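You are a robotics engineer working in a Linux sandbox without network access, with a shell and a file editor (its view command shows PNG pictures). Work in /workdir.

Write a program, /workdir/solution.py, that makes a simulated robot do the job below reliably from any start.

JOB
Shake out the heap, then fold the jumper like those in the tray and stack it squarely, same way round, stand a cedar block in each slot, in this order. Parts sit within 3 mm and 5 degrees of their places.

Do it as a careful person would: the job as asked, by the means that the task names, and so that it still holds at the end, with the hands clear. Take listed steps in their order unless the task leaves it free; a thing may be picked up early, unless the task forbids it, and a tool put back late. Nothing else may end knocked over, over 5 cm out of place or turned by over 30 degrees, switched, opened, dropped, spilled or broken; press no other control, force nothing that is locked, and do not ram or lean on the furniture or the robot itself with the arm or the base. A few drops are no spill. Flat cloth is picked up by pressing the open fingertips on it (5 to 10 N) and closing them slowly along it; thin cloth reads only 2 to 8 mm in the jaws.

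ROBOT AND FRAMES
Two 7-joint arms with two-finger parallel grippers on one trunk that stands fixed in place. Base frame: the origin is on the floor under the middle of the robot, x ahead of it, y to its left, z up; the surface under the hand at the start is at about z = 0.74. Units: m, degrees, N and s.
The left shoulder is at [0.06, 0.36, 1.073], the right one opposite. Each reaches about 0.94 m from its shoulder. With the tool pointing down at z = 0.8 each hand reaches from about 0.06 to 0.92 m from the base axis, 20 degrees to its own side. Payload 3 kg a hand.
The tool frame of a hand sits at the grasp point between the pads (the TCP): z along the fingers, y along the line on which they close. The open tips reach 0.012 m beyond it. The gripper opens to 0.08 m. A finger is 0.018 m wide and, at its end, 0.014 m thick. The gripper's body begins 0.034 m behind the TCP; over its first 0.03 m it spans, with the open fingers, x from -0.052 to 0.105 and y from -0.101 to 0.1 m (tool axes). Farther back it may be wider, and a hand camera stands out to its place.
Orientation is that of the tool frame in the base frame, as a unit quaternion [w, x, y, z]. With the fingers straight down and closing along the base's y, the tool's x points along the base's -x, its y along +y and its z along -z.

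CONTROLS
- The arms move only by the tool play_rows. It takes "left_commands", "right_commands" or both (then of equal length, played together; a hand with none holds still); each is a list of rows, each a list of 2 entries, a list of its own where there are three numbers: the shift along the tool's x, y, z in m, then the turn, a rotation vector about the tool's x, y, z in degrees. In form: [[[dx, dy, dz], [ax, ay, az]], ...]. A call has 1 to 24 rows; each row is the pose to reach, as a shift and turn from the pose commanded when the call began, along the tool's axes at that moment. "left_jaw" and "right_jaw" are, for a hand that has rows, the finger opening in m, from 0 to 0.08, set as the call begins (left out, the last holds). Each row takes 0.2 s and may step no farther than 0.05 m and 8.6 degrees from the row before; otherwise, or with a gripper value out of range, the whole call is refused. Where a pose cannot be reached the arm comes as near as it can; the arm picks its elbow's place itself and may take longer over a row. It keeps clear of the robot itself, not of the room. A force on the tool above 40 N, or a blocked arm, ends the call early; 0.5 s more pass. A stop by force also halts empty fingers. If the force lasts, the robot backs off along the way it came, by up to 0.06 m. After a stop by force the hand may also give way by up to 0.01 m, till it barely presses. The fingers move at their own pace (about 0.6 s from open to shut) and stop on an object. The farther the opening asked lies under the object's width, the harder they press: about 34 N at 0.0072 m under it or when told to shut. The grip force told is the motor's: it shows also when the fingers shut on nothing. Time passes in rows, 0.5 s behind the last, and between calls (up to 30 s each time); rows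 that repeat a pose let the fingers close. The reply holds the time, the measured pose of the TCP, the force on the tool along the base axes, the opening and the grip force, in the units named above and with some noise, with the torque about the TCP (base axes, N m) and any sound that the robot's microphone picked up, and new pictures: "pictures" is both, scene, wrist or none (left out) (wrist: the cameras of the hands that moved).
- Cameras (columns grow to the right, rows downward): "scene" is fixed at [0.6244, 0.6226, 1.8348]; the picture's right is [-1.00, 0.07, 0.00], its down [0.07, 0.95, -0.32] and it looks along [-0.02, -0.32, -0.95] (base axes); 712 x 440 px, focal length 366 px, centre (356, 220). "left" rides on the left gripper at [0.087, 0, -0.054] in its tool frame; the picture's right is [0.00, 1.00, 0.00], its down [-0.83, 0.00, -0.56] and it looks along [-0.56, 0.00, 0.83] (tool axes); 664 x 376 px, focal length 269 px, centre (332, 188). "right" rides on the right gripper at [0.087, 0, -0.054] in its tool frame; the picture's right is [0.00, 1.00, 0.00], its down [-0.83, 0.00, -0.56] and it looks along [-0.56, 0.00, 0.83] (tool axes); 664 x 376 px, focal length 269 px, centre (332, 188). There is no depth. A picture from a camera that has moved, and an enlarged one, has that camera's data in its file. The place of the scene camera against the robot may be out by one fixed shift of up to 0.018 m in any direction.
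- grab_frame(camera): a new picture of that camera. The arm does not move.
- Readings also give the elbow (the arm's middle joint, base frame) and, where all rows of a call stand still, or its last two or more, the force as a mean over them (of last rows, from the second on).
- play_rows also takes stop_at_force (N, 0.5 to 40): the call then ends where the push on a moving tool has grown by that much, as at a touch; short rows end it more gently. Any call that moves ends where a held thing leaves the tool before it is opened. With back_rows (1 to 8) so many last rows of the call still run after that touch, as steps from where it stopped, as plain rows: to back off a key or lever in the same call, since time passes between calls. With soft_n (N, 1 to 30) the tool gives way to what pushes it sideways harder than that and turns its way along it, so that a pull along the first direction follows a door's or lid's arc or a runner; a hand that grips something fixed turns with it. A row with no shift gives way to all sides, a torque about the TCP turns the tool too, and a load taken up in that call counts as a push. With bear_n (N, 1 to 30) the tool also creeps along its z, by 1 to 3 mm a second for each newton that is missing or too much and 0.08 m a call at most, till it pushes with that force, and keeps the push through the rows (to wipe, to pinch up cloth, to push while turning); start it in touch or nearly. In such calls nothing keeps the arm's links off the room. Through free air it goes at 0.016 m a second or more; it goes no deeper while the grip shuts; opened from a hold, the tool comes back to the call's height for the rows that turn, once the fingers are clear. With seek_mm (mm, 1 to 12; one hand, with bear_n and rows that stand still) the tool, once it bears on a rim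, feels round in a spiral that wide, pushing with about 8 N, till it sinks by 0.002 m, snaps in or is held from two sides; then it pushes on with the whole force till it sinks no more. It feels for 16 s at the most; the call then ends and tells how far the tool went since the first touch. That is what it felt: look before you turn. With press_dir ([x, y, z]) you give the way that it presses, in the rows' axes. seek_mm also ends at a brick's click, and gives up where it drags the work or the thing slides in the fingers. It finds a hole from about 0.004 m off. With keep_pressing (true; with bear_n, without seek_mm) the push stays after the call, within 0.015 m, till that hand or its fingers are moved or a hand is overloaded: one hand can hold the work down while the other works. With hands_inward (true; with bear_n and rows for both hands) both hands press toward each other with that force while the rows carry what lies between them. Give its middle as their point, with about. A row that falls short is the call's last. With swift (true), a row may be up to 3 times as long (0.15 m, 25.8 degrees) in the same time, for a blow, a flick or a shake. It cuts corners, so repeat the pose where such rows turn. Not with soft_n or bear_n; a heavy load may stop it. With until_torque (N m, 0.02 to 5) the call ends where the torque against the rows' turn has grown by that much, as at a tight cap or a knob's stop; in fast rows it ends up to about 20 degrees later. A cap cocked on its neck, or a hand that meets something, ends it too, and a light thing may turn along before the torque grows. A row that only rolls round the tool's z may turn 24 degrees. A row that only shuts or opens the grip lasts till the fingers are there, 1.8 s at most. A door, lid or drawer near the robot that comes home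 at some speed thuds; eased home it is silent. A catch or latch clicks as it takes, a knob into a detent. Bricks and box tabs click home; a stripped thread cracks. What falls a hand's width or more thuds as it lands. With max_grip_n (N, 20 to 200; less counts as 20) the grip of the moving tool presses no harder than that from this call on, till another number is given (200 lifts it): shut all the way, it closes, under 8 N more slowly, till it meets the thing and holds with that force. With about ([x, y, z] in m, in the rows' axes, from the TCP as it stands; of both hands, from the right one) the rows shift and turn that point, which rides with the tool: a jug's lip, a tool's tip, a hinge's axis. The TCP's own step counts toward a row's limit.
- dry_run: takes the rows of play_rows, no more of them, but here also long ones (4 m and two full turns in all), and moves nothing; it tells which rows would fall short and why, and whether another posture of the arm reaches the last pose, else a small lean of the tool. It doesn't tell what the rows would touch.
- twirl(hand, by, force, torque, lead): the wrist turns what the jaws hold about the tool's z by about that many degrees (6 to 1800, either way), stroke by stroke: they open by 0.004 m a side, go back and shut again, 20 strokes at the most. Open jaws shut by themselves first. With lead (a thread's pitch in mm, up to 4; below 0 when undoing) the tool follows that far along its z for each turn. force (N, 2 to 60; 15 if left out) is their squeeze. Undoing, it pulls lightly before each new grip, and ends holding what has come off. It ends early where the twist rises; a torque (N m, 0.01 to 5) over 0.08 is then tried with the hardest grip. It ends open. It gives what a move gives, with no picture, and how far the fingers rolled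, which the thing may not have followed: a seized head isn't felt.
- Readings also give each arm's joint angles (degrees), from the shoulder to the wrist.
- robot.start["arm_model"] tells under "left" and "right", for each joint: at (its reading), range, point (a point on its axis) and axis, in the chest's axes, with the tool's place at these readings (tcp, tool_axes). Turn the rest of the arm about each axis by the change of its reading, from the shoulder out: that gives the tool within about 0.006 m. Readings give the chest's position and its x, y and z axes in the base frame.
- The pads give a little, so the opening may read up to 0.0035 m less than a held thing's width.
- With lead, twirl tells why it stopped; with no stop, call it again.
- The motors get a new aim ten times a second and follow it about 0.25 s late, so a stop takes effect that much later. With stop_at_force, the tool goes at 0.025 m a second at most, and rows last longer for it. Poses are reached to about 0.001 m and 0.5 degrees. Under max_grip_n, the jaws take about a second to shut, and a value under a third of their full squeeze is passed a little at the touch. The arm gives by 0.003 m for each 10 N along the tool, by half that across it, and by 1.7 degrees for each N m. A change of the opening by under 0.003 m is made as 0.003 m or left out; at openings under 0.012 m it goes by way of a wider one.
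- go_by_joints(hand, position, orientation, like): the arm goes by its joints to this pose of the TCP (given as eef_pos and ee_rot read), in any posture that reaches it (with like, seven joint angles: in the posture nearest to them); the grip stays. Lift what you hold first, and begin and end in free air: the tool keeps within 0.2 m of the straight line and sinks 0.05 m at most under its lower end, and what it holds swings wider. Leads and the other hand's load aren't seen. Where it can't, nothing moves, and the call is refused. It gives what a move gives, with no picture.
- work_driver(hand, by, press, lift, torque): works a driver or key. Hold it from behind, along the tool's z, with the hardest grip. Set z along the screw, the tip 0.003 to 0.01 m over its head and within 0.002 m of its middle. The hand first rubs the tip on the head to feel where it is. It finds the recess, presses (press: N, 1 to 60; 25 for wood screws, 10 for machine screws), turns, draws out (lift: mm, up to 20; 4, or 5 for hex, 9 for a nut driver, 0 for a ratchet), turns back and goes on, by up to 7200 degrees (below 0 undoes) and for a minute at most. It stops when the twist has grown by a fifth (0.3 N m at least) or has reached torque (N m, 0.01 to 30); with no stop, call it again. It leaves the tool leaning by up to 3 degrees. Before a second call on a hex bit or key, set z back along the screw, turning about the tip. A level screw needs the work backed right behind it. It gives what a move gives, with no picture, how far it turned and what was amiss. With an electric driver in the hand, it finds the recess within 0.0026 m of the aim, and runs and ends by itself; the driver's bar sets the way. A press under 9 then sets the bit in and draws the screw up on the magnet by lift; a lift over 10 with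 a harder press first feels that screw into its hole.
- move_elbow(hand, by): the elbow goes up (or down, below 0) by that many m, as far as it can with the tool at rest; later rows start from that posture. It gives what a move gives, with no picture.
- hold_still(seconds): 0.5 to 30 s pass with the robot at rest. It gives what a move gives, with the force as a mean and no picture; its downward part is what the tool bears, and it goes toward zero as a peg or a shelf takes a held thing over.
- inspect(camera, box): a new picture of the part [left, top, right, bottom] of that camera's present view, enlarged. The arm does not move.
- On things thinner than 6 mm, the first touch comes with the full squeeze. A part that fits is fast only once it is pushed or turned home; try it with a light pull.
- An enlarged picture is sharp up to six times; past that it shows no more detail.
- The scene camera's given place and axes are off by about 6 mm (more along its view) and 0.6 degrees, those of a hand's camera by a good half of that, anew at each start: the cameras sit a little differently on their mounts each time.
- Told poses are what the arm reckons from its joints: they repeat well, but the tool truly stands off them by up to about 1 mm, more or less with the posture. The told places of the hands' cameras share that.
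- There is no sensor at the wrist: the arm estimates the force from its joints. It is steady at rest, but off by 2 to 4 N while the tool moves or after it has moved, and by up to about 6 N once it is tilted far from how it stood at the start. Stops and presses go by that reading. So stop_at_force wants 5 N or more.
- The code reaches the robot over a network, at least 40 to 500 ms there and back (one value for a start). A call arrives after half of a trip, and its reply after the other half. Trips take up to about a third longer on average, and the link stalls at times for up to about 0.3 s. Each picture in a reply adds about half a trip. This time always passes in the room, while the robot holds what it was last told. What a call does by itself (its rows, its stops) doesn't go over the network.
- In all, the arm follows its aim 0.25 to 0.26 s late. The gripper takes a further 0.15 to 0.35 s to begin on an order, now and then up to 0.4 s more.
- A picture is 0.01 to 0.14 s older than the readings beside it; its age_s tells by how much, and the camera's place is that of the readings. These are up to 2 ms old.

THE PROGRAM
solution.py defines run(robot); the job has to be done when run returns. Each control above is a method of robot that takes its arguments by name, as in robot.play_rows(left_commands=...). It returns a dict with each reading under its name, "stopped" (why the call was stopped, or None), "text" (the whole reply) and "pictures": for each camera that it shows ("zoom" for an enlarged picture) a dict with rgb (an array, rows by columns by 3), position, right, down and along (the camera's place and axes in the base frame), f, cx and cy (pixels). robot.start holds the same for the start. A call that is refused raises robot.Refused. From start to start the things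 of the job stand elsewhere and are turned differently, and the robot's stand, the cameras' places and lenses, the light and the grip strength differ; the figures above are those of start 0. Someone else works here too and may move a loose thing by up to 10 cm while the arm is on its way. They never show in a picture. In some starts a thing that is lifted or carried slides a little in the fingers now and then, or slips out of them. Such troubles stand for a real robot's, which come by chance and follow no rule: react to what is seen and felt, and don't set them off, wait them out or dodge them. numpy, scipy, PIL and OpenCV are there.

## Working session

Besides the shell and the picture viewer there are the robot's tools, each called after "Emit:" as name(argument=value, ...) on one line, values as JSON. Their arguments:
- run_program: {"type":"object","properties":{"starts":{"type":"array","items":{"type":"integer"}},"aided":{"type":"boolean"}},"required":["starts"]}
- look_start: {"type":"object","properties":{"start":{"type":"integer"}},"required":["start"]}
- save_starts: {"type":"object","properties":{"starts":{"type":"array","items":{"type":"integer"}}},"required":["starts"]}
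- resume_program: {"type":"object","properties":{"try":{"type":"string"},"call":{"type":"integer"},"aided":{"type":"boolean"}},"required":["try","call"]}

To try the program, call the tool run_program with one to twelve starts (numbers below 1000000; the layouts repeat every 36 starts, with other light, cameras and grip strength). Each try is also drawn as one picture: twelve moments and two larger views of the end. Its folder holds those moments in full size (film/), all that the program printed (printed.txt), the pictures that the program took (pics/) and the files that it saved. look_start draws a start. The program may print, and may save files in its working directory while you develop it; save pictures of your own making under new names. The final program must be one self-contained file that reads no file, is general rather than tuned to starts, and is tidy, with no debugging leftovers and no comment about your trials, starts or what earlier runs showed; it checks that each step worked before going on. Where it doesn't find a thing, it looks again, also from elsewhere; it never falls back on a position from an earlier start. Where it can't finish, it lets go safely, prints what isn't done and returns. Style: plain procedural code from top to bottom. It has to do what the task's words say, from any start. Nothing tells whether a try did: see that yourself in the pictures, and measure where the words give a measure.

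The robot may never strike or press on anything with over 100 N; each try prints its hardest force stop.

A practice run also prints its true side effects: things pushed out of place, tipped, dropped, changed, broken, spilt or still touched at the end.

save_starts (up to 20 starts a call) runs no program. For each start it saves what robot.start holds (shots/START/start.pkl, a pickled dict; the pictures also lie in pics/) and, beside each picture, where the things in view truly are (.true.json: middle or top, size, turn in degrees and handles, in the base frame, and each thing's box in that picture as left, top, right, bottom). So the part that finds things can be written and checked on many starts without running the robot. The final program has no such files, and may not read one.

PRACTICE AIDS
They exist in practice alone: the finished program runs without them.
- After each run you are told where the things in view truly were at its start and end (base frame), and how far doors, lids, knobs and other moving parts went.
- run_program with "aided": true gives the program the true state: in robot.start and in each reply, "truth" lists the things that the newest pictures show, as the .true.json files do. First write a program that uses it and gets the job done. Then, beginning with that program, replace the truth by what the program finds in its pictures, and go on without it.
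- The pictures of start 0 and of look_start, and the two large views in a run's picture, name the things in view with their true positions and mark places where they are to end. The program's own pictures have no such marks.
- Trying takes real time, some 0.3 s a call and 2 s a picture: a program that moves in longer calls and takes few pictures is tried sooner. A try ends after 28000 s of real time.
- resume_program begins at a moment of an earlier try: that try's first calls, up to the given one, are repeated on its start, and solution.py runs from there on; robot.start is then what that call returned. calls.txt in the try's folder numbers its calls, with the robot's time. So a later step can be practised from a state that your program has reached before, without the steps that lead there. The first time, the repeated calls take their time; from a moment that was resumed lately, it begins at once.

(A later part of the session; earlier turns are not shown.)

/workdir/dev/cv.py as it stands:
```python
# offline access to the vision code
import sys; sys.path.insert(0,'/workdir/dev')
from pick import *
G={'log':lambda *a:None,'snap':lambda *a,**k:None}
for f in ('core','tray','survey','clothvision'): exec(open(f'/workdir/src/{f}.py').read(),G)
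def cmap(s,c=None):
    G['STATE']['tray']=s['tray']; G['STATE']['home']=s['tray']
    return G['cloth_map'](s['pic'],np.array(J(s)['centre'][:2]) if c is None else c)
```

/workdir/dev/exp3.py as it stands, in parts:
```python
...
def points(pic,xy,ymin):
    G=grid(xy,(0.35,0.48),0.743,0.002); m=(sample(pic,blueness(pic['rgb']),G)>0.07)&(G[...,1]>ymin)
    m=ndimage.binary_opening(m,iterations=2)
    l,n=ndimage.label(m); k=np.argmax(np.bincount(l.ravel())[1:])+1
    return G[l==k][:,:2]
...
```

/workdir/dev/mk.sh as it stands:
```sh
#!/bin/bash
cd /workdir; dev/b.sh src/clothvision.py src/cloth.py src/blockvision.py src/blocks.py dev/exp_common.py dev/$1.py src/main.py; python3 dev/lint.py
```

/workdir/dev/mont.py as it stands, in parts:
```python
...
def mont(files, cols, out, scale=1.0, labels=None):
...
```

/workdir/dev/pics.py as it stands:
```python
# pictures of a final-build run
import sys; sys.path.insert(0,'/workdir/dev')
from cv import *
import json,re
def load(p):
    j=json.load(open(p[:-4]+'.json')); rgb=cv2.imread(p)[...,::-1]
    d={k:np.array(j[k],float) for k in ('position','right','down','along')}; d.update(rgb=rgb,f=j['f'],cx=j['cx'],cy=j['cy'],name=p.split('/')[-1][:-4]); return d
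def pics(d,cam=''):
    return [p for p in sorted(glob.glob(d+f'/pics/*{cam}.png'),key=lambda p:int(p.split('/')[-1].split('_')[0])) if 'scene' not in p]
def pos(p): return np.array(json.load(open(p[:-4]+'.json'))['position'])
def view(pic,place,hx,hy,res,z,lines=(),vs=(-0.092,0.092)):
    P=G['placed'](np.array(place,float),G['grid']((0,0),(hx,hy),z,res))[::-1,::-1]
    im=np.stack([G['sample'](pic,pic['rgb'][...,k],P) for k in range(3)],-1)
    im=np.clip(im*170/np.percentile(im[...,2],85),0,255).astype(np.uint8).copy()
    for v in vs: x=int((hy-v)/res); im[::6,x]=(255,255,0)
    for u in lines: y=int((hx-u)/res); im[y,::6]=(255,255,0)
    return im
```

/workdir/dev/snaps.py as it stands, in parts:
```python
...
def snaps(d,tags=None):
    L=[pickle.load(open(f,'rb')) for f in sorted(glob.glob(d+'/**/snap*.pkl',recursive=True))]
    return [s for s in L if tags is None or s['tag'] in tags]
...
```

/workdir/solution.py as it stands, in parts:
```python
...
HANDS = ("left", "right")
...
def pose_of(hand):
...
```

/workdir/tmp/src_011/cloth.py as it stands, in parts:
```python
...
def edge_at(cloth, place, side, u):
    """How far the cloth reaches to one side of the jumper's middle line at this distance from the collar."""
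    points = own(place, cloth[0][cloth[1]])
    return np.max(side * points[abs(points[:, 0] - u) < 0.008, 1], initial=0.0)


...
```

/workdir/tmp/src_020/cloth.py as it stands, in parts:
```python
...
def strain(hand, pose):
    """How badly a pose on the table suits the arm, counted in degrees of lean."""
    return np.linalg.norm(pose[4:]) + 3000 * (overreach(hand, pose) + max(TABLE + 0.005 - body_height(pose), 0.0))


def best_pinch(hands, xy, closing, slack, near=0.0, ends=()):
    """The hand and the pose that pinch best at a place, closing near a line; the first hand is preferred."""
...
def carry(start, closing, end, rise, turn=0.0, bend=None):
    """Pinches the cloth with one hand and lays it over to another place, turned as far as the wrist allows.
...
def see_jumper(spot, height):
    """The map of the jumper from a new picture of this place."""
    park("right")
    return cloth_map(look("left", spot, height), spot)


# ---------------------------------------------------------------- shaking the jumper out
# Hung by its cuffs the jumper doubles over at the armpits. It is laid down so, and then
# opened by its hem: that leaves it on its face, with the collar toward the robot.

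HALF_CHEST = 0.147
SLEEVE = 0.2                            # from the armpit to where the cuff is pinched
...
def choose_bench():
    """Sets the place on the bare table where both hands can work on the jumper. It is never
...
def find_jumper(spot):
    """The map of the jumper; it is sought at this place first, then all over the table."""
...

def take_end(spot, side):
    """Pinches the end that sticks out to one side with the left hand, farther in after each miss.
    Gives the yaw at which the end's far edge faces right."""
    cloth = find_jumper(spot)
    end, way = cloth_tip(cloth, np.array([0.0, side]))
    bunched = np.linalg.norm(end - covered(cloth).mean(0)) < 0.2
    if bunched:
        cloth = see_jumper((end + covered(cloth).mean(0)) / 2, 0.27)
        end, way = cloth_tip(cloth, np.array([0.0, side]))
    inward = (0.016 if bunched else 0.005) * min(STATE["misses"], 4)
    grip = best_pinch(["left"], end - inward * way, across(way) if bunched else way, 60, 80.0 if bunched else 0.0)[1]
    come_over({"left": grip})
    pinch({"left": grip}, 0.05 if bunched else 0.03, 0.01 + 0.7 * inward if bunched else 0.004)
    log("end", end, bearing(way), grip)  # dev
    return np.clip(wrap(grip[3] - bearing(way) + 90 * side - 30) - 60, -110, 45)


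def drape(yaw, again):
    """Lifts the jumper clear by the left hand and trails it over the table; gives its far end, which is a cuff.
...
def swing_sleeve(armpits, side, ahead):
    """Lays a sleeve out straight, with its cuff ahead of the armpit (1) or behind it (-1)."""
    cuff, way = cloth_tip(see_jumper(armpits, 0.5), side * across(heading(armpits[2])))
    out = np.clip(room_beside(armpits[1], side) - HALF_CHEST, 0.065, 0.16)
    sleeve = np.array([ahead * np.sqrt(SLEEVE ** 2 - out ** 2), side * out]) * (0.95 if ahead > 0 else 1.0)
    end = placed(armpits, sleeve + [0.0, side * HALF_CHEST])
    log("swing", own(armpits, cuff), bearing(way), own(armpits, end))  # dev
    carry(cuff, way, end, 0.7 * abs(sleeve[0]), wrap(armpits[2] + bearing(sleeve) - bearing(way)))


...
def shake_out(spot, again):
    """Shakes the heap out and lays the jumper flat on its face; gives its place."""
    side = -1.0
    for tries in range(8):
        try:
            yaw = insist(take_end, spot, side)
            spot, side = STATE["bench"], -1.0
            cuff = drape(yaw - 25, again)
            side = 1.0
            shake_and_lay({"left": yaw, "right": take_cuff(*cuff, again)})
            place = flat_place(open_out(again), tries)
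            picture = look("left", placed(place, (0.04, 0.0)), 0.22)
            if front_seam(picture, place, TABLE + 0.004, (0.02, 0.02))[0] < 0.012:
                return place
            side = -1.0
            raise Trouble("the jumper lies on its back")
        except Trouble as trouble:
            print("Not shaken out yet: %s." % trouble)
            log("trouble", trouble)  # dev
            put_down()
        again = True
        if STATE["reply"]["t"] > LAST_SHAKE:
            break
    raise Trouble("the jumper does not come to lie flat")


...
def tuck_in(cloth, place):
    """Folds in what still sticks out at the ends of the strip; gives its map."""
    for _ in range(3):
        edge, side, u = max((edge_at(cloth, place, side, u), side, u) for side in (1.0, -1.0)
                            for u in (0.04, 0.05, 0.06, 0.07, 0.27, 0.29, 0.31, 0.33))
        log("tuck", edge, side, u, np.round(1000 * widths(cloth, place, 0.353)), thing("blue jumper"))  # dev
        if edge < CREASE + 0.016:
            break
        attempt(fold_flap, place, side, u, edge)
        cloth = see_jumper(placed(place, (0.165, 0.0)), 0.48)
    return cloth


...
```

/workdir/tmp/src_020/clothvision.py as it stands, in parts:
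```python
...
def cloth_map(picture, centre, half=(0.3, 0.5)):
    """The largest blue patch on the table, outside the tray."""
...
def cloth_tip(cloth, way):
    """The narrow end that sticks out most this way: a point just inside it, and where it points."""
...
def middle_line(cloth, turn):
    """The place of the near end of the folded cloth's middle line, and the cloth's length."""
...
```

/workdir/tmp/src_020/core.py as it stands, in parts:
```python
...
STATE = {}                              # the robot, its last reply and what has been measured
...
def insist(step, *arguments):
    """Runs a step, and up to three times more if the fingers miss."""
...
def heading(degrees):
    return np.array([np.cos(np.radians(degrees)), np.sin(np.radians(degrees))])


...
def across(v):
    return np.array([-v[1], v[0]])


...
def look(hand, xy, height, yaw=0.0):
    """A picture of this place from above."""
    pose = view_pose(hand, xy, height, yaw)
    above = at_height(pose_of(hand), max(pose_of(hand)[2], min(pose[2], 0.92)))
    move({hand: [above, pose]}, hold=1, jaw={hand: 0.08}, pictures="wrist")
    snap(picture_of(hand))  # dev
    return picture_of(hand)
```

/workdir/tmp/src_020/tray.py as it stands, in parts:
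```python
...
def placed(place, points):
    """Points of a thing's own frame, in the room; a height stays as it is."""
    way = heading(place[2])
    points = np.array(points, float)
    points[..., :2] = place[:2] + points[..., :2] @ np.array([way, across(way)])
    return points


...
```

View /workdir/view/a.png

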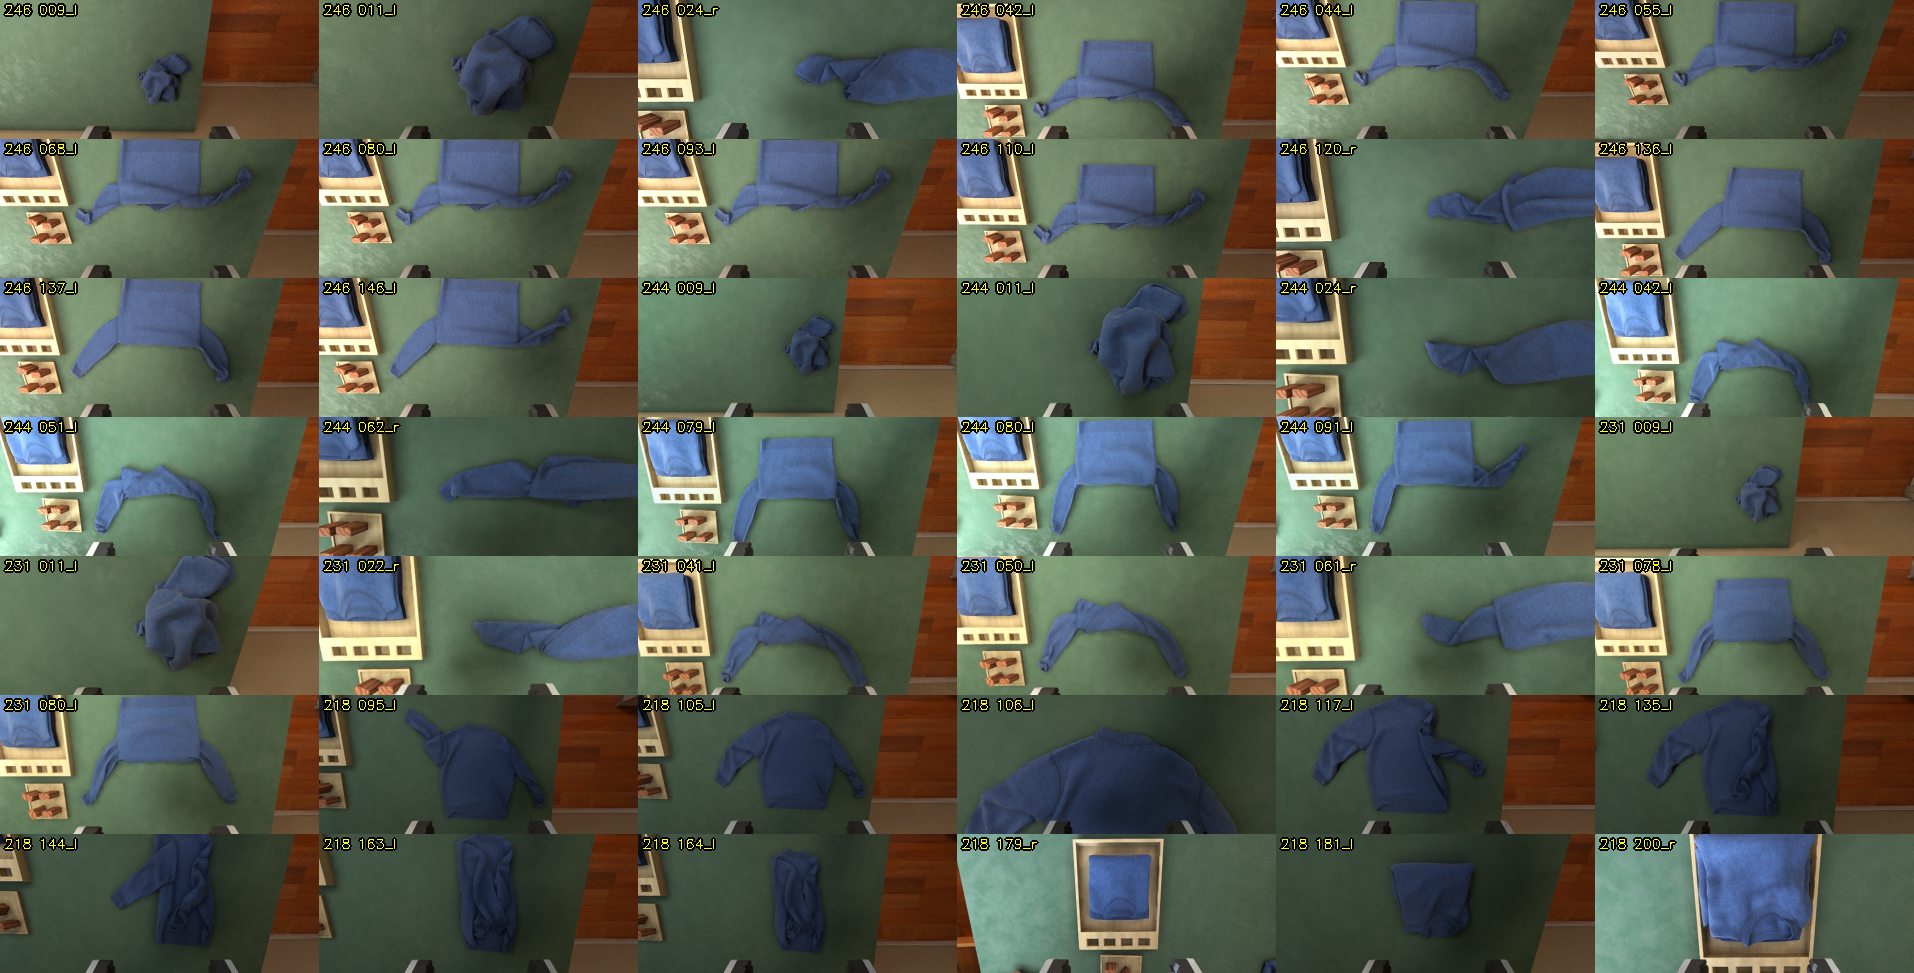

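```bash
cd /workdir && cat > tmp/t48.py <<'EOF'
import sys; sys.path.insert(0,'/workdir/dev')
from pics import *
G['STATE']['tray']=G['STATE']['home']=np.r_[.432,-.56,0]
ims=[]
for n in ('055_left','093_left','110_left'):
    pic=load(f'/workdir/runs/020_start246/pics/{n}.png'); c=G['cloth_map'](pic,np.array([0.55,-0.08]))
    e,w=G['cloth_tip'](c,np.array([0,-1.])); print(e,G['bearing'](w),pic['position'])
    for z in (0.744,):
        im=view(pic,np.r_[0.62,-0.37,0],0.1,0.1,0.0004,z,(),())[...,::-1].copy()
        px=lambda p:(int((0.1-(p[1]+0.37))/0.0004),int((0.1-(p[0]-0.62))/0.0004))
        cv2.circle(im,px(e),5,(0,0,255),-1); cv2.line(im,px(e-0.015*w),px(e+0.015*w),(0,255,255),1); ims.append(im)
mont(ims,3,'/workdir/view/a.png',1,['']*3)
EOF
python3 tmp/t48.py; sed -n '38,80p' runs/020_start246/calls.txt | tr '\n' ';'
```

```text
[ 0.6479878  -0.41405488] -70.27140955001755 [ 0.4699 -0.1004  1.2411]
[ 0.64456881 -0.41103364] -74.06745088732696 [ 0.4708 -0.1017  1.2395]
[ 0.64353276 -0.4102906 ] -76.73000167950352 [ 0.4679 -0.1003  1.2388]
38 96.3 s play_rows;39 97.5 s play_rows;40 100.9 s play_rows;41 104.3 s go_by_joints;42 107.1 s go_by_joints;43 108.5 s play_rows;44 109.9 s play_rows;45 111.5 s play_rows;46 114.0 s play_rows;47 115.3 s play_rows;48 116.5 s play_rows;49 118.6 s go_by_joints;50 122.0 s play_rows;51 125.4 s go_by_joints;52 127.5 s go_by_joints;53 129.0 s play_rows;54 130.4 s play_rows;55 132.0 s play_rows;56 133.7 s play_rows;57 134.9 s play_rows;58 136.1 s play_rows;59 138.3 s go_by_joints;60 141.7 s play_rows;61 145.1 s go_by_joints;62 147.9 s go_by_joints;63 149.3 s play_rows;64 150.7 s play_rows;65 152.9 s play_rows;66 155.8 s play_rows;67 157.1 s play_rows;68 158.2 s play_rows;69 160.4 s go_by_joints;70 163.8 s play_rows;71 167.2 s go_by_joints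;72 169.2 s go_by_joints;73 170.6 s play_rows;74 172.0 s play_rows;75 173.8 s play_rows;76 175.8 s play_rows;77 177.0 s play_rows;78 178.2 s play_rows;79 179.4 s play_rows;80 180.4 s go_by_joints;
```

View /workdir/view/a.png

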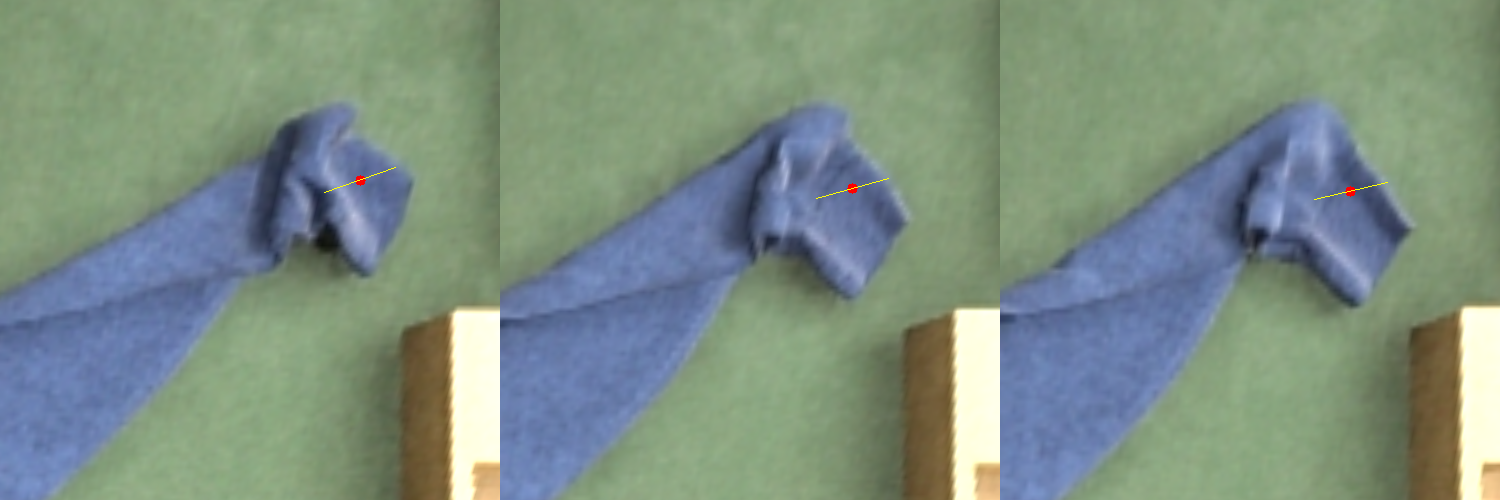

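```bash
cd /workdir && cat > tmp/t49.py <<'EOF'
import sys; sys.path.insert(0,'/workdir/dev')
from pics import *
def arr(l,k=0): return np.array(eval(re.findall(r'\[[^\[\]]*\]',l)[k]))
US=(0.04, 0.05, 0.06, 0.07, 0.27, 0.29, 0.31, 0.33)
def worst(c,place): return '%.3f %+d %.2f'%max((G['edge_at'](c,place,side,u),side,u) for side in (1.,-1.) for u in US)
ims=[];lab=[]
for run in ('017','018','019'):
  for d in sorted(glob.glob(f'/workdir/runs/{run}_start*')):
    L=snaps(d); txt=open(d+'/log.txt').read().split('\n')
    for i,l in enumerate(txt):
        if ' tuck ' not in l: continue
        place=arr([x for x in txt[:i] if ' flat ' in x][-1]); t=float(l.split()[0])
        s=min((s for s in L if s['tag']=='see_jumper'),key=lambda s:abs(s['t']-t)); c=cmap(s)
        strip,_=G['middle_line'](c,place[2])
        a,b=worst(c,place),worst(c,strip)
        if max(float(a[:5]),float(b[:5]))>0.099:
            print(d[-11:],t,a,'|',b); ims.append(view(s['pic'],np.r_[G['placed'](place,(0.18,0)),place[2]],0.2,0.14,0.0015,0.746,(),(-0.087,0.087))[...,::-1].copy()); lab.append('%s %d'%(d[-3:],t))
G['STATE']['tray']=G['STATE']['home']=np.r_[.382,-.46,0]
place=np.array([0.383,0.084,5.698])
for n in ('379','388','396','404'):
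    pic=load(f'/workdir/runs/020_start236/pics/{n}_left.png'); c=G['cloth_map'](pic,np.array([0.55,0.1])); strip,_=G['middle_line'](c,place[2])
    print(n,worst(c,place),'|',worst(c,strip)); ims.append(view(pic,np.r_[G['placed'](place,(0.18,0)),place[2]],0.2,0.14,0.0015,0.746,(),(-0.087,0.087))[...,::-1].copy()); lab.append(n)
mont(ims,10,'/workdir/view/a.png',1,lab)
EOF
python3 tmp/t49.py
```

```text
017_start55 960.2 0.101 +1 0.07 | 0.093 +1 0.07
017_start56 267.9 0.100 -1 0.31 | 0.096 -1 0.33
017_start59 212.5 0.101 +1 0.07 | 0.097 -1 0.07
017_start61 720.1 0.102 -1 0.33 | 0.094 -1 0.33
017_start67 177.7 0.101 -1 0.33 | 0.096 -1 0.33
017_start69 231.7 0.104 -1 0.27 | 0.090 -1 0.27
017_start69 247.0 0.102 -1 0.27 | 0.084 -1 0.27
018_start72 223.1 0.110 +1 0.07 | 0.105 -1 0.04
018_start72 239.7 0.101 +1 0.07 | 0.093 +1 0.07
018_start73 212.5 0.102 +1 0.06 | 0.095 -1 0.07
018_start74 283.8 0.107 -1 0.06 | 0.100 -1 0.07
018_start74 297.7 0.103 -1 0.07 | 0.090 +1 0.07
018_start93 413.8 0.111 -1 0.07 | 0.104 -1 0.07
379 0.099 -1 0.05 | 0.094 -1 0.05
388 0.104 -1 0.04 | 0.093 -1 0.27
396 0.106 -1 0.04 | 0.094 -1 0.27
404 0.119 -1 0.04 | 0.092 -1 0.27
```

View /workdir/view/a.png

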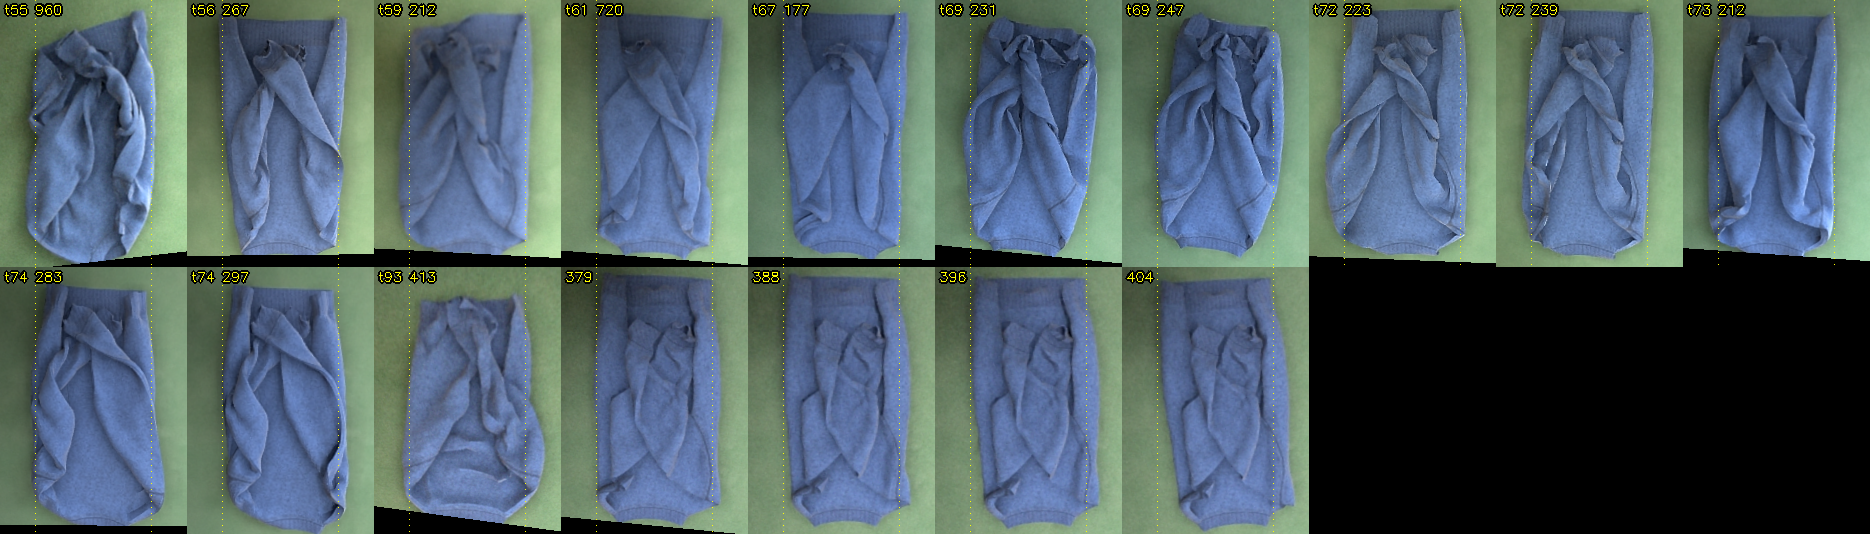

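```bash
cd /workdir && python3 - <<'EOF'
G={}; exec(open('solution.py').read(),G)
import numpy as np
for xy,w in (((0.698,-0.421),-60),((0.735,-0.295),-20),((0.72,-0.35),-50),((0.66,-0.41),-60),((0.63,-0.44),-70),((0.7,-0.2),-50),((0.75,-0.15),-40),((0.68,-0.25),-50),((0.38,-0.33),-150),((0.38,-0.27),-150),((0.86,0.32),-80),((0.9,0.3),-80),((0.95,0.3),-80),((0.5,-0.38),-90),((0.55,-0.33),-90)):
    out=[]
    for hand in ('left','right'):
        h,p=G['best_pinch']([hand],np.array(xy),G['heading'](w),60)
        out.append('%s lean %2d strain %4d'%(hand,np.linalg.norm(p[4:]),G['strain'](hand,p)))
    print(xy,out)
EOF
grep -h " end " runs/01[5-9]_start*/log.txt | python3 -c "
import sys,re,numpy as np
L=[]
for l in sys.stdin:
    a=re.findall(r'\[[^\[\]]*\]',l); p=eval(a[1]); L.append((round(np.hypot(p[4],p[5])),round(p[0],2),round(p[1],2)))
print(sorted(L)[-14:])"
```

```text
(0.698, -0.421) ['left lean 55 strain  479', 'right lean  0 strain    0']
(0.735, -0.295) ['left lean 47 strain  252', 'right lean  0 strain    0']
(0.72, -0.35) ['left lean 61 strain  393', 'right lean  0 strain    0']
(0.66, -0.41) ['left lean 56 strain  390', 'right lean  0 strain    0']
(0.63, -0.44) ['left lean 51 strain  386', 'right lean  0 strain    0']
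(0.7, -0.2) ['left lean 32 strain   32', 'right lean  0 strain    0']
(0.75, -0.15) ['left lean 42 strain   42', 'right lean  0 strain    0']
(0.68, -0.25) ['left lean 56 strain  100', 'right lean  0 strain    0']
(0.38, -0.33) ['left lean  0 strain    0', 'right lean  0 strain    0']
(0.38, -0.27) ['left lean  0 strain    0', 'right lean  0 strain    0']
(0.86, 0.32) ['left lean  8 strain    8', 'right lean 49 strain  570']
(0.9, 0.3) ['left lean 25 strain   39', 'right lean 49 strain  623']
(0.95, 0.3) ['left lean 45 strain  109', 'right lean 51 strain  748']
(0.5, -0.38) ['left lean 40 strain   40', 'right lean  0 strain    0']
(0.55, -0.33) ['left lean 31 strain   31', 'right lean  0 strain    0']Traceback (most recent call last):
  File "<string>", line 5, in <module>
    a=re.findall(r'\[[^\[\]]*\]',l); p=eval(a[1]); L.append((round(np.hypot(p[4],p[5])),round(p[0],2),round(p[1],2)))
                                                                            ~^^^
IndexError: list index out of range
```

```bash
cd /workdir && python3 - <<'EOF'
p='src/cloth.py'; s=open(p).read()
def rep(a,b):
    global s
    assert s.count(a)==1,(a,s.count(a)); s=s.replace(a,b)
rep("(0.02, 0.02))[0] < 0.012:","(0.02, 0.02))[0] < 0.028:")
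rep('''    for tries in range(8):
        try:
            yaw = insist(take_end, spot, side)
''','''    for tries in range(8):
        wanted, side = side, -side
        try:
            yaw = insist(take_end, spot, wanted)
''')
rep('''    """Shakes the heap out and lays the jumper flat on its face; gives its place."""''',
'''    """Shakes the heap out and lays the jumper flat on its face; gives its place.
    How far a try gets decides on which side the next one takes an end."""''')
rep('''def take_end(spot, side):
    """Pinches the end that sticks out to one side with the left hand, farther in after each miss.
    Gives the yaw at which the end's far edge faces right."""
    cloth = find_jumper(spot)
    end, way = cloth_tip(cloth, np.array([0.0, side]))
''','''def find_end(spot, side):
    """The jumper's map and the end that sticks out to one side, laid within the left hand's reach if need be."""
    cloth = find_jumper(spot)
    end, way = cloth_tip(cloth, np.array([0.0, side]))
    if end[1] < 0.0 and strain("left", best_pinch(["left"], end, way, 60)[1]) > 45:
        end, way = cuff_at(cloth, np.array([0.0, side]))
        carry(end, way, (0.38, max(STATE["middle"] - 0.21, -0.34)), 0.12, -90.0)
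        cloth = find_jumper(STATE["bench"])
    return cloth, *cloth_tip(cloth, np.array([0.0, side]))


def take_end(spot, side):
    """Pinches the end that sticks out to one side with the left hand, farther in after each miss.
    Gives the yaw at which the end's far edge faces right."""
    cloth, end, way = find_end(spot, side)
''')
rep('''    return cloth_map(look("left", spot, height), spot)
''','''    return cloth_map(look("left", spot, height), spot)


def cuff_at(cloth, outward):
    """Where to pinch the cuff that sticks out this way, farther in after each miss, and where it points."""
    cuff, way = cloth_tip(cloth, outward)
    return cuff - 0.009 * min(STATE["misses"], 3) * way, way
''')
rep("cuff, way = cloth_tip(see_jumper(armpits, 0.5), side * across(heading(armpits[2])))","cuff, way = cuff_at(see_jumper(armpits, 0.5), side * across(heading(armpits[2])))")
rep('''            return cloth
        cuff, way = cloth_tip(cloth, outward)''','''            return cloth
        cuff, way = cuff_at(cloth, outward)''')
rep('''    """Folds in what still sticks out at the ends of the strip; gives its map."""
    for _ in range(3):
        edge, side, u = max((edge_at(cloth, place, side, u), side, u) for side in (1.0, -1.0)
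''','''    """Folds in what still sticks out at the ends of the strip."""
    for _ in range(3):
        place = middle_line(cloth, place[2])[0]
        edge, side, u = max((edge_at(cloth, place, side, u), side, u) for side in (1.0, -1.0)
''')
rep('''        cloth = see_jumper(placed(place, (0.165, 0.0)), 0.48)
    return cloth
''','''        cloth = see_jumper(placed(place, (0.165, 0.0)), 0.48)
''')
open(p,'w').write(s)
EOF
grep -n "arm_model" -r dev/*.py src/*.py | head; ls runs | grep -i -v start | head; ls runs | cut -d_ -f1 | uniq -c; sed -n '86,96p' runs/020_start237/calls.txt; cat dev/exp15.py; cat dev/build.py; python3 --version
```

```text
src/core.py:161:    model = STATE["robot"].start["arm_model"][hand]
      1 003
      1 004
      4 005
     12 006
      4 007
      6 008
      5 009
     10 010
     12 011
     12 012
     12 013
     12 014
     12 015
     12 016
     12 017
     12 018
     12 019
     12 020
86 200.2 s play_rows
87 201.4 s play_rows
88 204.9 s go_by_joints
89 206.2 s play_rows
90 207.5 s play_rows
91 208.5 s go_by_joints
92 211.9 s play_rows
93 213.3 s play_rows
94 217.8 s play_rows
95 220.7 s play_rows
96 221.5 s play_rows
VAR={}
LAST_ROUND,LAST_SHAKE=50.0,150.0
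def stand_blocks(): pass
def return_tray(): pass
import sys,pickle,json,re
ST={};TR={}
for s in range(36):
    d=pickle.load(open(f'/workdir/shots/{s}/start.pkl','rb')); ST[s]=d['left_eef_pos']+d['right_eef_pos']
    T={t['name']:t for c in ['scene','left','right'] for t in json.load(open(f'/workdir/shots/{s}/pics/000_{c}.true.json'))['things']}
    if 'woollens tray' in T: TR[s]=T['woollens tray']['centre'][:2]
    elif 'cedar block board' in T: c=T['cedar block board']['centre']; TR[s]=[round(c[0]-0.26,3),round(c[1]-0.01,3)]
final='--final' in sys.argv
t=''.join(open(f).read().rstrip()+'\n\n\n' for f in sys.argv[1:] if not f.startswith('--')).replace('__STARTS__',repr(ST)).replace('__TRAYS__',repr(TR))
if final: t=''.join(l for l in t.splitlines(True) if not l.rstrip().endswith('# dev'))
open('/workdir/solution.py','w').write(t.rstrip()+'\n'); compile(t,'s','exec')
Python 3.13.15
```

```bash
cd /workdir && dev/b.sh src/clothvision.py src/cloth.py src/blockvision.py src/blocks.py src/main.py --final; python3 dev/lint.py; awk 'length>120{print FILENAME": "FNR": "length}' solution.py; (for s in 21 5; do timeout 500 python3 dev/dry.py $s > tmp/dry_$s.txt 2>&1 & done; wait); sort -u tmp/dry_21.txt tmp/dry_5.txt | cut -c1-200; cp solution.py tmp/final_021.py; diff tmp/final_020.py tmp/final_021.py; python3 - <<'EOF'
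import pickle,json
m=pickle.load(open('/workdir/shots/21/start.pkl','rb'))['arm_model']
m=json.loads(json.dumps(m,default=lambda a:a.tolist()))
open('/workdir/solution.py','a').write('''

def run(robot):
    print("arm_model" in robot.start)
    robot.start.setdefault("arm_model", %r)
    STATE.update(robot=robot, reply=robot.start, misses=0, yaw=dict.fromkeys(HANDS, 0.0),
                 mount={hand: np.zeros(6) for hand in HANDS})
    STATE["home"] = STATE["tray"] = np.array([0.382, -0.71, 0.0])
    choose_bench()
    yaw = insist(take_end, STATE["bench"], -1.0)
    print("taken", yaw, pose_of("left"), STATE["reply"]["t"])
    print("far end", drape(yaw - 25, True), STATE["reply"]["t"])
''' % m)
EOF
```

```text
unused []
   544 calls; 
   728 calls; 
== 21 0.382 -0.71
== 5 0.432 -0.36
Beginning anew: its collar does not show.
Not done neatly: the jumper is stacked, but its collar does not show.
810a811,816
> def cuff_at(cloth, outward):
>     """Where to pinch the cuff that sticks out this way, farther in after each miss, and where it points."""
>     cuff, way = cloth_tip(cloth, outward)
>     return cuff - 0.009 * min(STATE["misses"], 3) * way, way
> 
> 
851a858,868
> def find_end(spot, side):
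>     """The jumper's map and the end that sticks out to one side, laid within the left hand's reach if need be."""
>     cloth = find_jumper(spot)
>     end, way = cloth_tip(cloth, np.array([0.0, side]))
>     if end[1] < 0.0 and strain("left", best_pinch(["left"], end, way, 60)[1]) > 45:
>         end, way = cuff_at(cloth, np.array([0.0, side]))
>         carry(end, way, (0.38, max(STATE["middle"] - 0.21, -0.34)), 0.12, -90.0)
>         cloth = find_jumper(STATE["bench"])
>     return cloth, *cloth_tip(cloth, np.array([0.0, side]))
> 
> 
855,856c872
<     cloth = find_jumper(spot)
<     end, way = cloth_tip(cloth, np.array([0.0, side]))
---
>     cloth, end, way = find_end(spot, side)
950c966
<     cuff, way = cloth_tip(see_jumper(armpits, 0.5), side * across(heading(armpits[2])))
---
>     cuff, way = cuff_at(see_jumper(armpits, 0.5), side * across(heading(armpits[2])))
1008c1024,1025
<     """Shakes the heap out and lays the jumper flat on its face; gives its place."""
---
>     """Shakes the heap out and lays the jumper flat on its face; gives its place.
>     How far a try gets decides on which side the next one takes an end."""
1010a1028
>         wanted, side = side, -side
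1012c1030
<             yaw = insist(take_end, spot, side)
---
>             yaw = insist(take_end, spot, wanted)
1019c1037
<             if front_seam(picture, place, TABLE + 0.004, (0.02, 0.02))[0] < 0.012:
---
>             if front_seam(picture, place, TABLE + 0.004, (0.02, 0.02))[0] < 0.028:
1061c1079
<         cuff, way = cloth_tip(cloth, outward)
---
>         cuff, way = cuff_at(cloth, outward)
1066c1084
<     """Folds in what still sticks out at the ends of the strip; gives its map."""
---
>     """Folds in what still sticks out at the ends of the strip."""
1067a1086
>         place = middle_line(cloth, place[2])[0]
1074d1092
<     return cloth
```

```bash
cd /workdir; ls; wc -l solution.py tmp/final_021.py tmp/final_020.py; diff tmp/final_020.py tmp/final_021.py
```

```text
dev
pics
runs
shots
solution.py
src
start0
tmp
view
  1632 solution.py
  1620 tmp/final_021.py
  1602 tmp/final_020.py
  4854 total
810a811,816
> def cuff_at(cloth, outward):
>     """Where to pinch the cuff that sticks out this way, farther in after each miss, and where it points."""
>     cuff, way = cloth_tip(cloth, outward)
>     return cuff - 0.009 * min(STATE["misses"], 3) * way, way
> 
> 
851a858,868
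> def find_end(spot, side):
>     """The jumper's map and the end that sticks out to one side, laid within the left hand's reach if need be."""
>     cloth = find_jumper(spot)
>     end, way = cloth_tip(cloth, np.array([0.0, side]))
>     if end[1] < 0.0 and strain("left", best_pinch(["left"], end, way, 60)[1]) > 45:
>         end, way = cuff_at(cloth, np.array([0.0, side]))
>         carry(end, way, (0.38, max(STATE["middle"] - 0.21, -0.34)), 0.12, -90.0)
>         cloth = find_jumper(STATE["bench"])
>     return cloth, *cloth_tip(cloth, np.array([0.0, side]))
> 
> 
855,856c872
<     cloth = find_jumper(spot)
<     end, way = cloth_tip(cloth, np.array([0.0, side]))
---
>     cloth, end, way = find_end(spot, side)
950c966
<     cuff, way = cloth_tip(see_jumper(armpits, 0.5), side * across(heading(armpits[2])))
---
>     cuff, way = cuff_at(see_jumper(armpits, 0.5), side * across(heading(armpits[2])))
1008c1024,1025
<     """Shakes the heap out and lays the jumper flat on its face; gives its place."""
---
>     """Shakes the heap out and lays the jumper flat on its face; gives its place.
>     How far a try gets decides on which side the next one takes an end."""
1010a1028
>         wanted, side = side, -side
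1012c1030
<             yaw = insist(take_end, spot, side)
---
>             yaw = insist(take_end, spot, wanted)
1019c1037
<             if front_seam(picture, place, TABLE + 0.004, (0.02, 0.02))[0] < 0.012:
---
>             if front_seam(picture, place, TABLE + 0.004, (0.02, 0.02))[0] < 0.028:
1061c1079
<         cuff, way = cloth_tip(cloth, outward)
---
>         cuff, way = cuff_at(cloth, outward)
1066c1084
<     """Folds in what still sticks out at the ends of the strip; gives its map."""
---
>     """Folds in what still sticks out at the ends of the strip."""
1067a1086
>         place = middle_line(cloth, place[2])[0]
1074d1092
<     return cloth
```

```bash
cd /workdir; diff tmp/final_021.py solution.py; ls runs | tail -30
```

```text
1620a1621,1632
> 
> 
> def run(robot):
>     print("arm_model" in robot.start)
>     robot.start.setdefault("arm_model", {'left': {'at': [36.79, 21.91, 7.82, 99.21, -3.35, 59.05, 45.83], 'range': [[-164.0, 164.0], [-99.0, 99.0], [-164.0, 164.0], [6.0, 174.0], [-164.0, 164.0], [-33.0, 179.0], [-209.0, 119.0]], 'point': [[0.06, 0.36, 0.0], [0.06, 0.36, 0.0], [0.1544, 0.2894, 0.2932], [0.2084, 0.235, 0.2627], [0.4711, -0.0282, 0.1362], [0.4711, -0.0282, 0.1362], [0.5325, -0.0914, 0.0293]], 'axis': [[0.0, 0.0, -1.0], [0.5989, 0.8008, 0.0], [-0.2988, 0.2235, -0.9278], [0.6945, 0.7177, -0.0508], [-0.5983, 0.6152, 0.5134], [0.7167, 0.6974, -0.0006], [-0.0003, 0.0011, 1.0]], 'slides': [False, False, False, False, False, False, False], 'tcp': [0.5326, -0.0915, -0.0707], 'tool_axes': [[-1.0, -0.0008, -0.0003], [-0.0008, 1.0, -0.0011], [0.0003, -0.0011, -1.0]]}, 'right': {'at': [-72.05, -16.28, 0.52, 147.99, 0.24, 48.26, -71.86], 'range': [[-164.0, 164.0], [-99.0, 99.0], [-164.0, 164.0], [6.0, 174.0], [-164.0, 164.0], [-33.0, 179.0], [-209.0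, 119.0]], 'point': [[0.06, -0.36, 0.0], [0.06, -0.36, 0.0], [0.0327, -0.2757, 0.3033], [0.0578, -0.3509, 0.3265], [0.1654, -0.675, 0.1325], [0.1654, -0.675, 0.1325], [0.1931, -0.7586, 0.0255]], 'axis': [[0.0, 0.0, 1.0], [0.9513, 0.3082, 0.0], [-0.0864, 0.2666, 0.9599], [0.9486, 0.3164, -0.0025], [0.2346, -0.7086, -0.6655], [0.9495, 0.3137, 0.0006], [0.0007, -0.0001, -1.0]], 'slides': [False, False, False, False, False, False, False], 'tcp': [0.1932, -0.7586, -0.0745], 'tool_axes': [[-1.0, -0.0026, -0.0007], [-0.0026, 1.0, -0.0001], [0.0007, -0.0001, -1.0]]}})
>     STATE.update(robot=robot, reply=robot.start, misses=0, yaw=dict.fromkeys(HANDS, 0.0),
>                  mount={hand: np.zeros(6) for hand in HANDS})
>     STATE["home"] = STATE["tray"] = np.array([0.382, -0.71, 0.0])
>     choose_bench()
>     yaw = insist(take_end, STATE["bench"], -1.0)
>     print("taken", yaw, pose_of("left"), STATE["reply"]["t"])
>     print("far end", drape(yaw - 25, True), STATE["reply"]["t"])
018_start77
018_start85
018_start87
018_start90
018_start92
018_start93
019_start108
019_start109
019_start110
019_start113
019_start121
019_start126
019_start128
019_start129
019_start134
019_start136
019_start142
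019_start144
020_start216
020_start217
020_start218
020_start221
020_start229
020_start231
020_start233
020_start236
020_start237
020_start238
020_start244
020_start246
```

Emit:
resume_program(try="020_start237", call=91, aided=true)

```text
start 237: the program ran to its end; ended at 260 s after 21 calls; force stops 1, the hardest at 40 N; side effects: wl jumper is still touched; picture: runs/021_start237/film.png
truly, at the start (base frame, m): blue jumper middle [0.683, 0.062, 0.766], its own corners (two of the hem, then the upper outer ends) [[0.712, -0.027, 0.742], [0.575, 0.131, 0.744], [0.659, 0.11, 0.744], [0.733, 0.083, 0.741]], the middle of its top edge [0.632, 0.025, 0.742], 19% lying open; cedar block middle [0.61, -0.666, 0.773], turned -90.0 degrees; cedar block middle [0.674, -0.666, 0.773], turned -90.0 degrees; cedar block middle [0.61, -0.734, 0.773], turned -90.0 degrees; cedar block middle [0.674, -0.734, 0.773], turned -90.0 degrees; folded jumper middle [0.356, -0.708, 0.786], turned -89.0 degrees; folded jumper middle [0.353, -0.709, 0.761], turned -91.0 degrees; woollens tray middle [0.382, -0.71, 0.755], turned -90.0 degrees; cedar block board middle [0.642, -0.7, 0.746], turned -90.0 degrees
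truly, at the end (base frame, m): blue jumper middle [0.506, 0.007, 0.811], its own corners (two of the hem, then the upper outer ends) [[0.561, -0.267, 0.741], [0.501, 0.246, 1.074], [0.51, 0.174, 0.818], [0.535, -0.098, 0.741]], the middle of its top edge [0.537, 0.055, 0.745], 31% lying open; cedar block middle [0.61, -0.666, 0.773], turned -90.0 degrees; cedar block middle [0.674, -0.666, 0.773], turned -90.0 degrees; cedar block middle [0.61, -0.734, 0.773], turned -90.0 degrees; cedar block middle [0.674, -0.734, 0.773], turned -90.0 degrees
True
taken -89.99999999999997 [  0.3817      -0.3291       0.7561     -78.30451736   0.53349201
  -0.43436575] 245.2
far end (array([ 0.54044, -0.31924]), array([-0.11766771, -0.99305302])) 260.0
```

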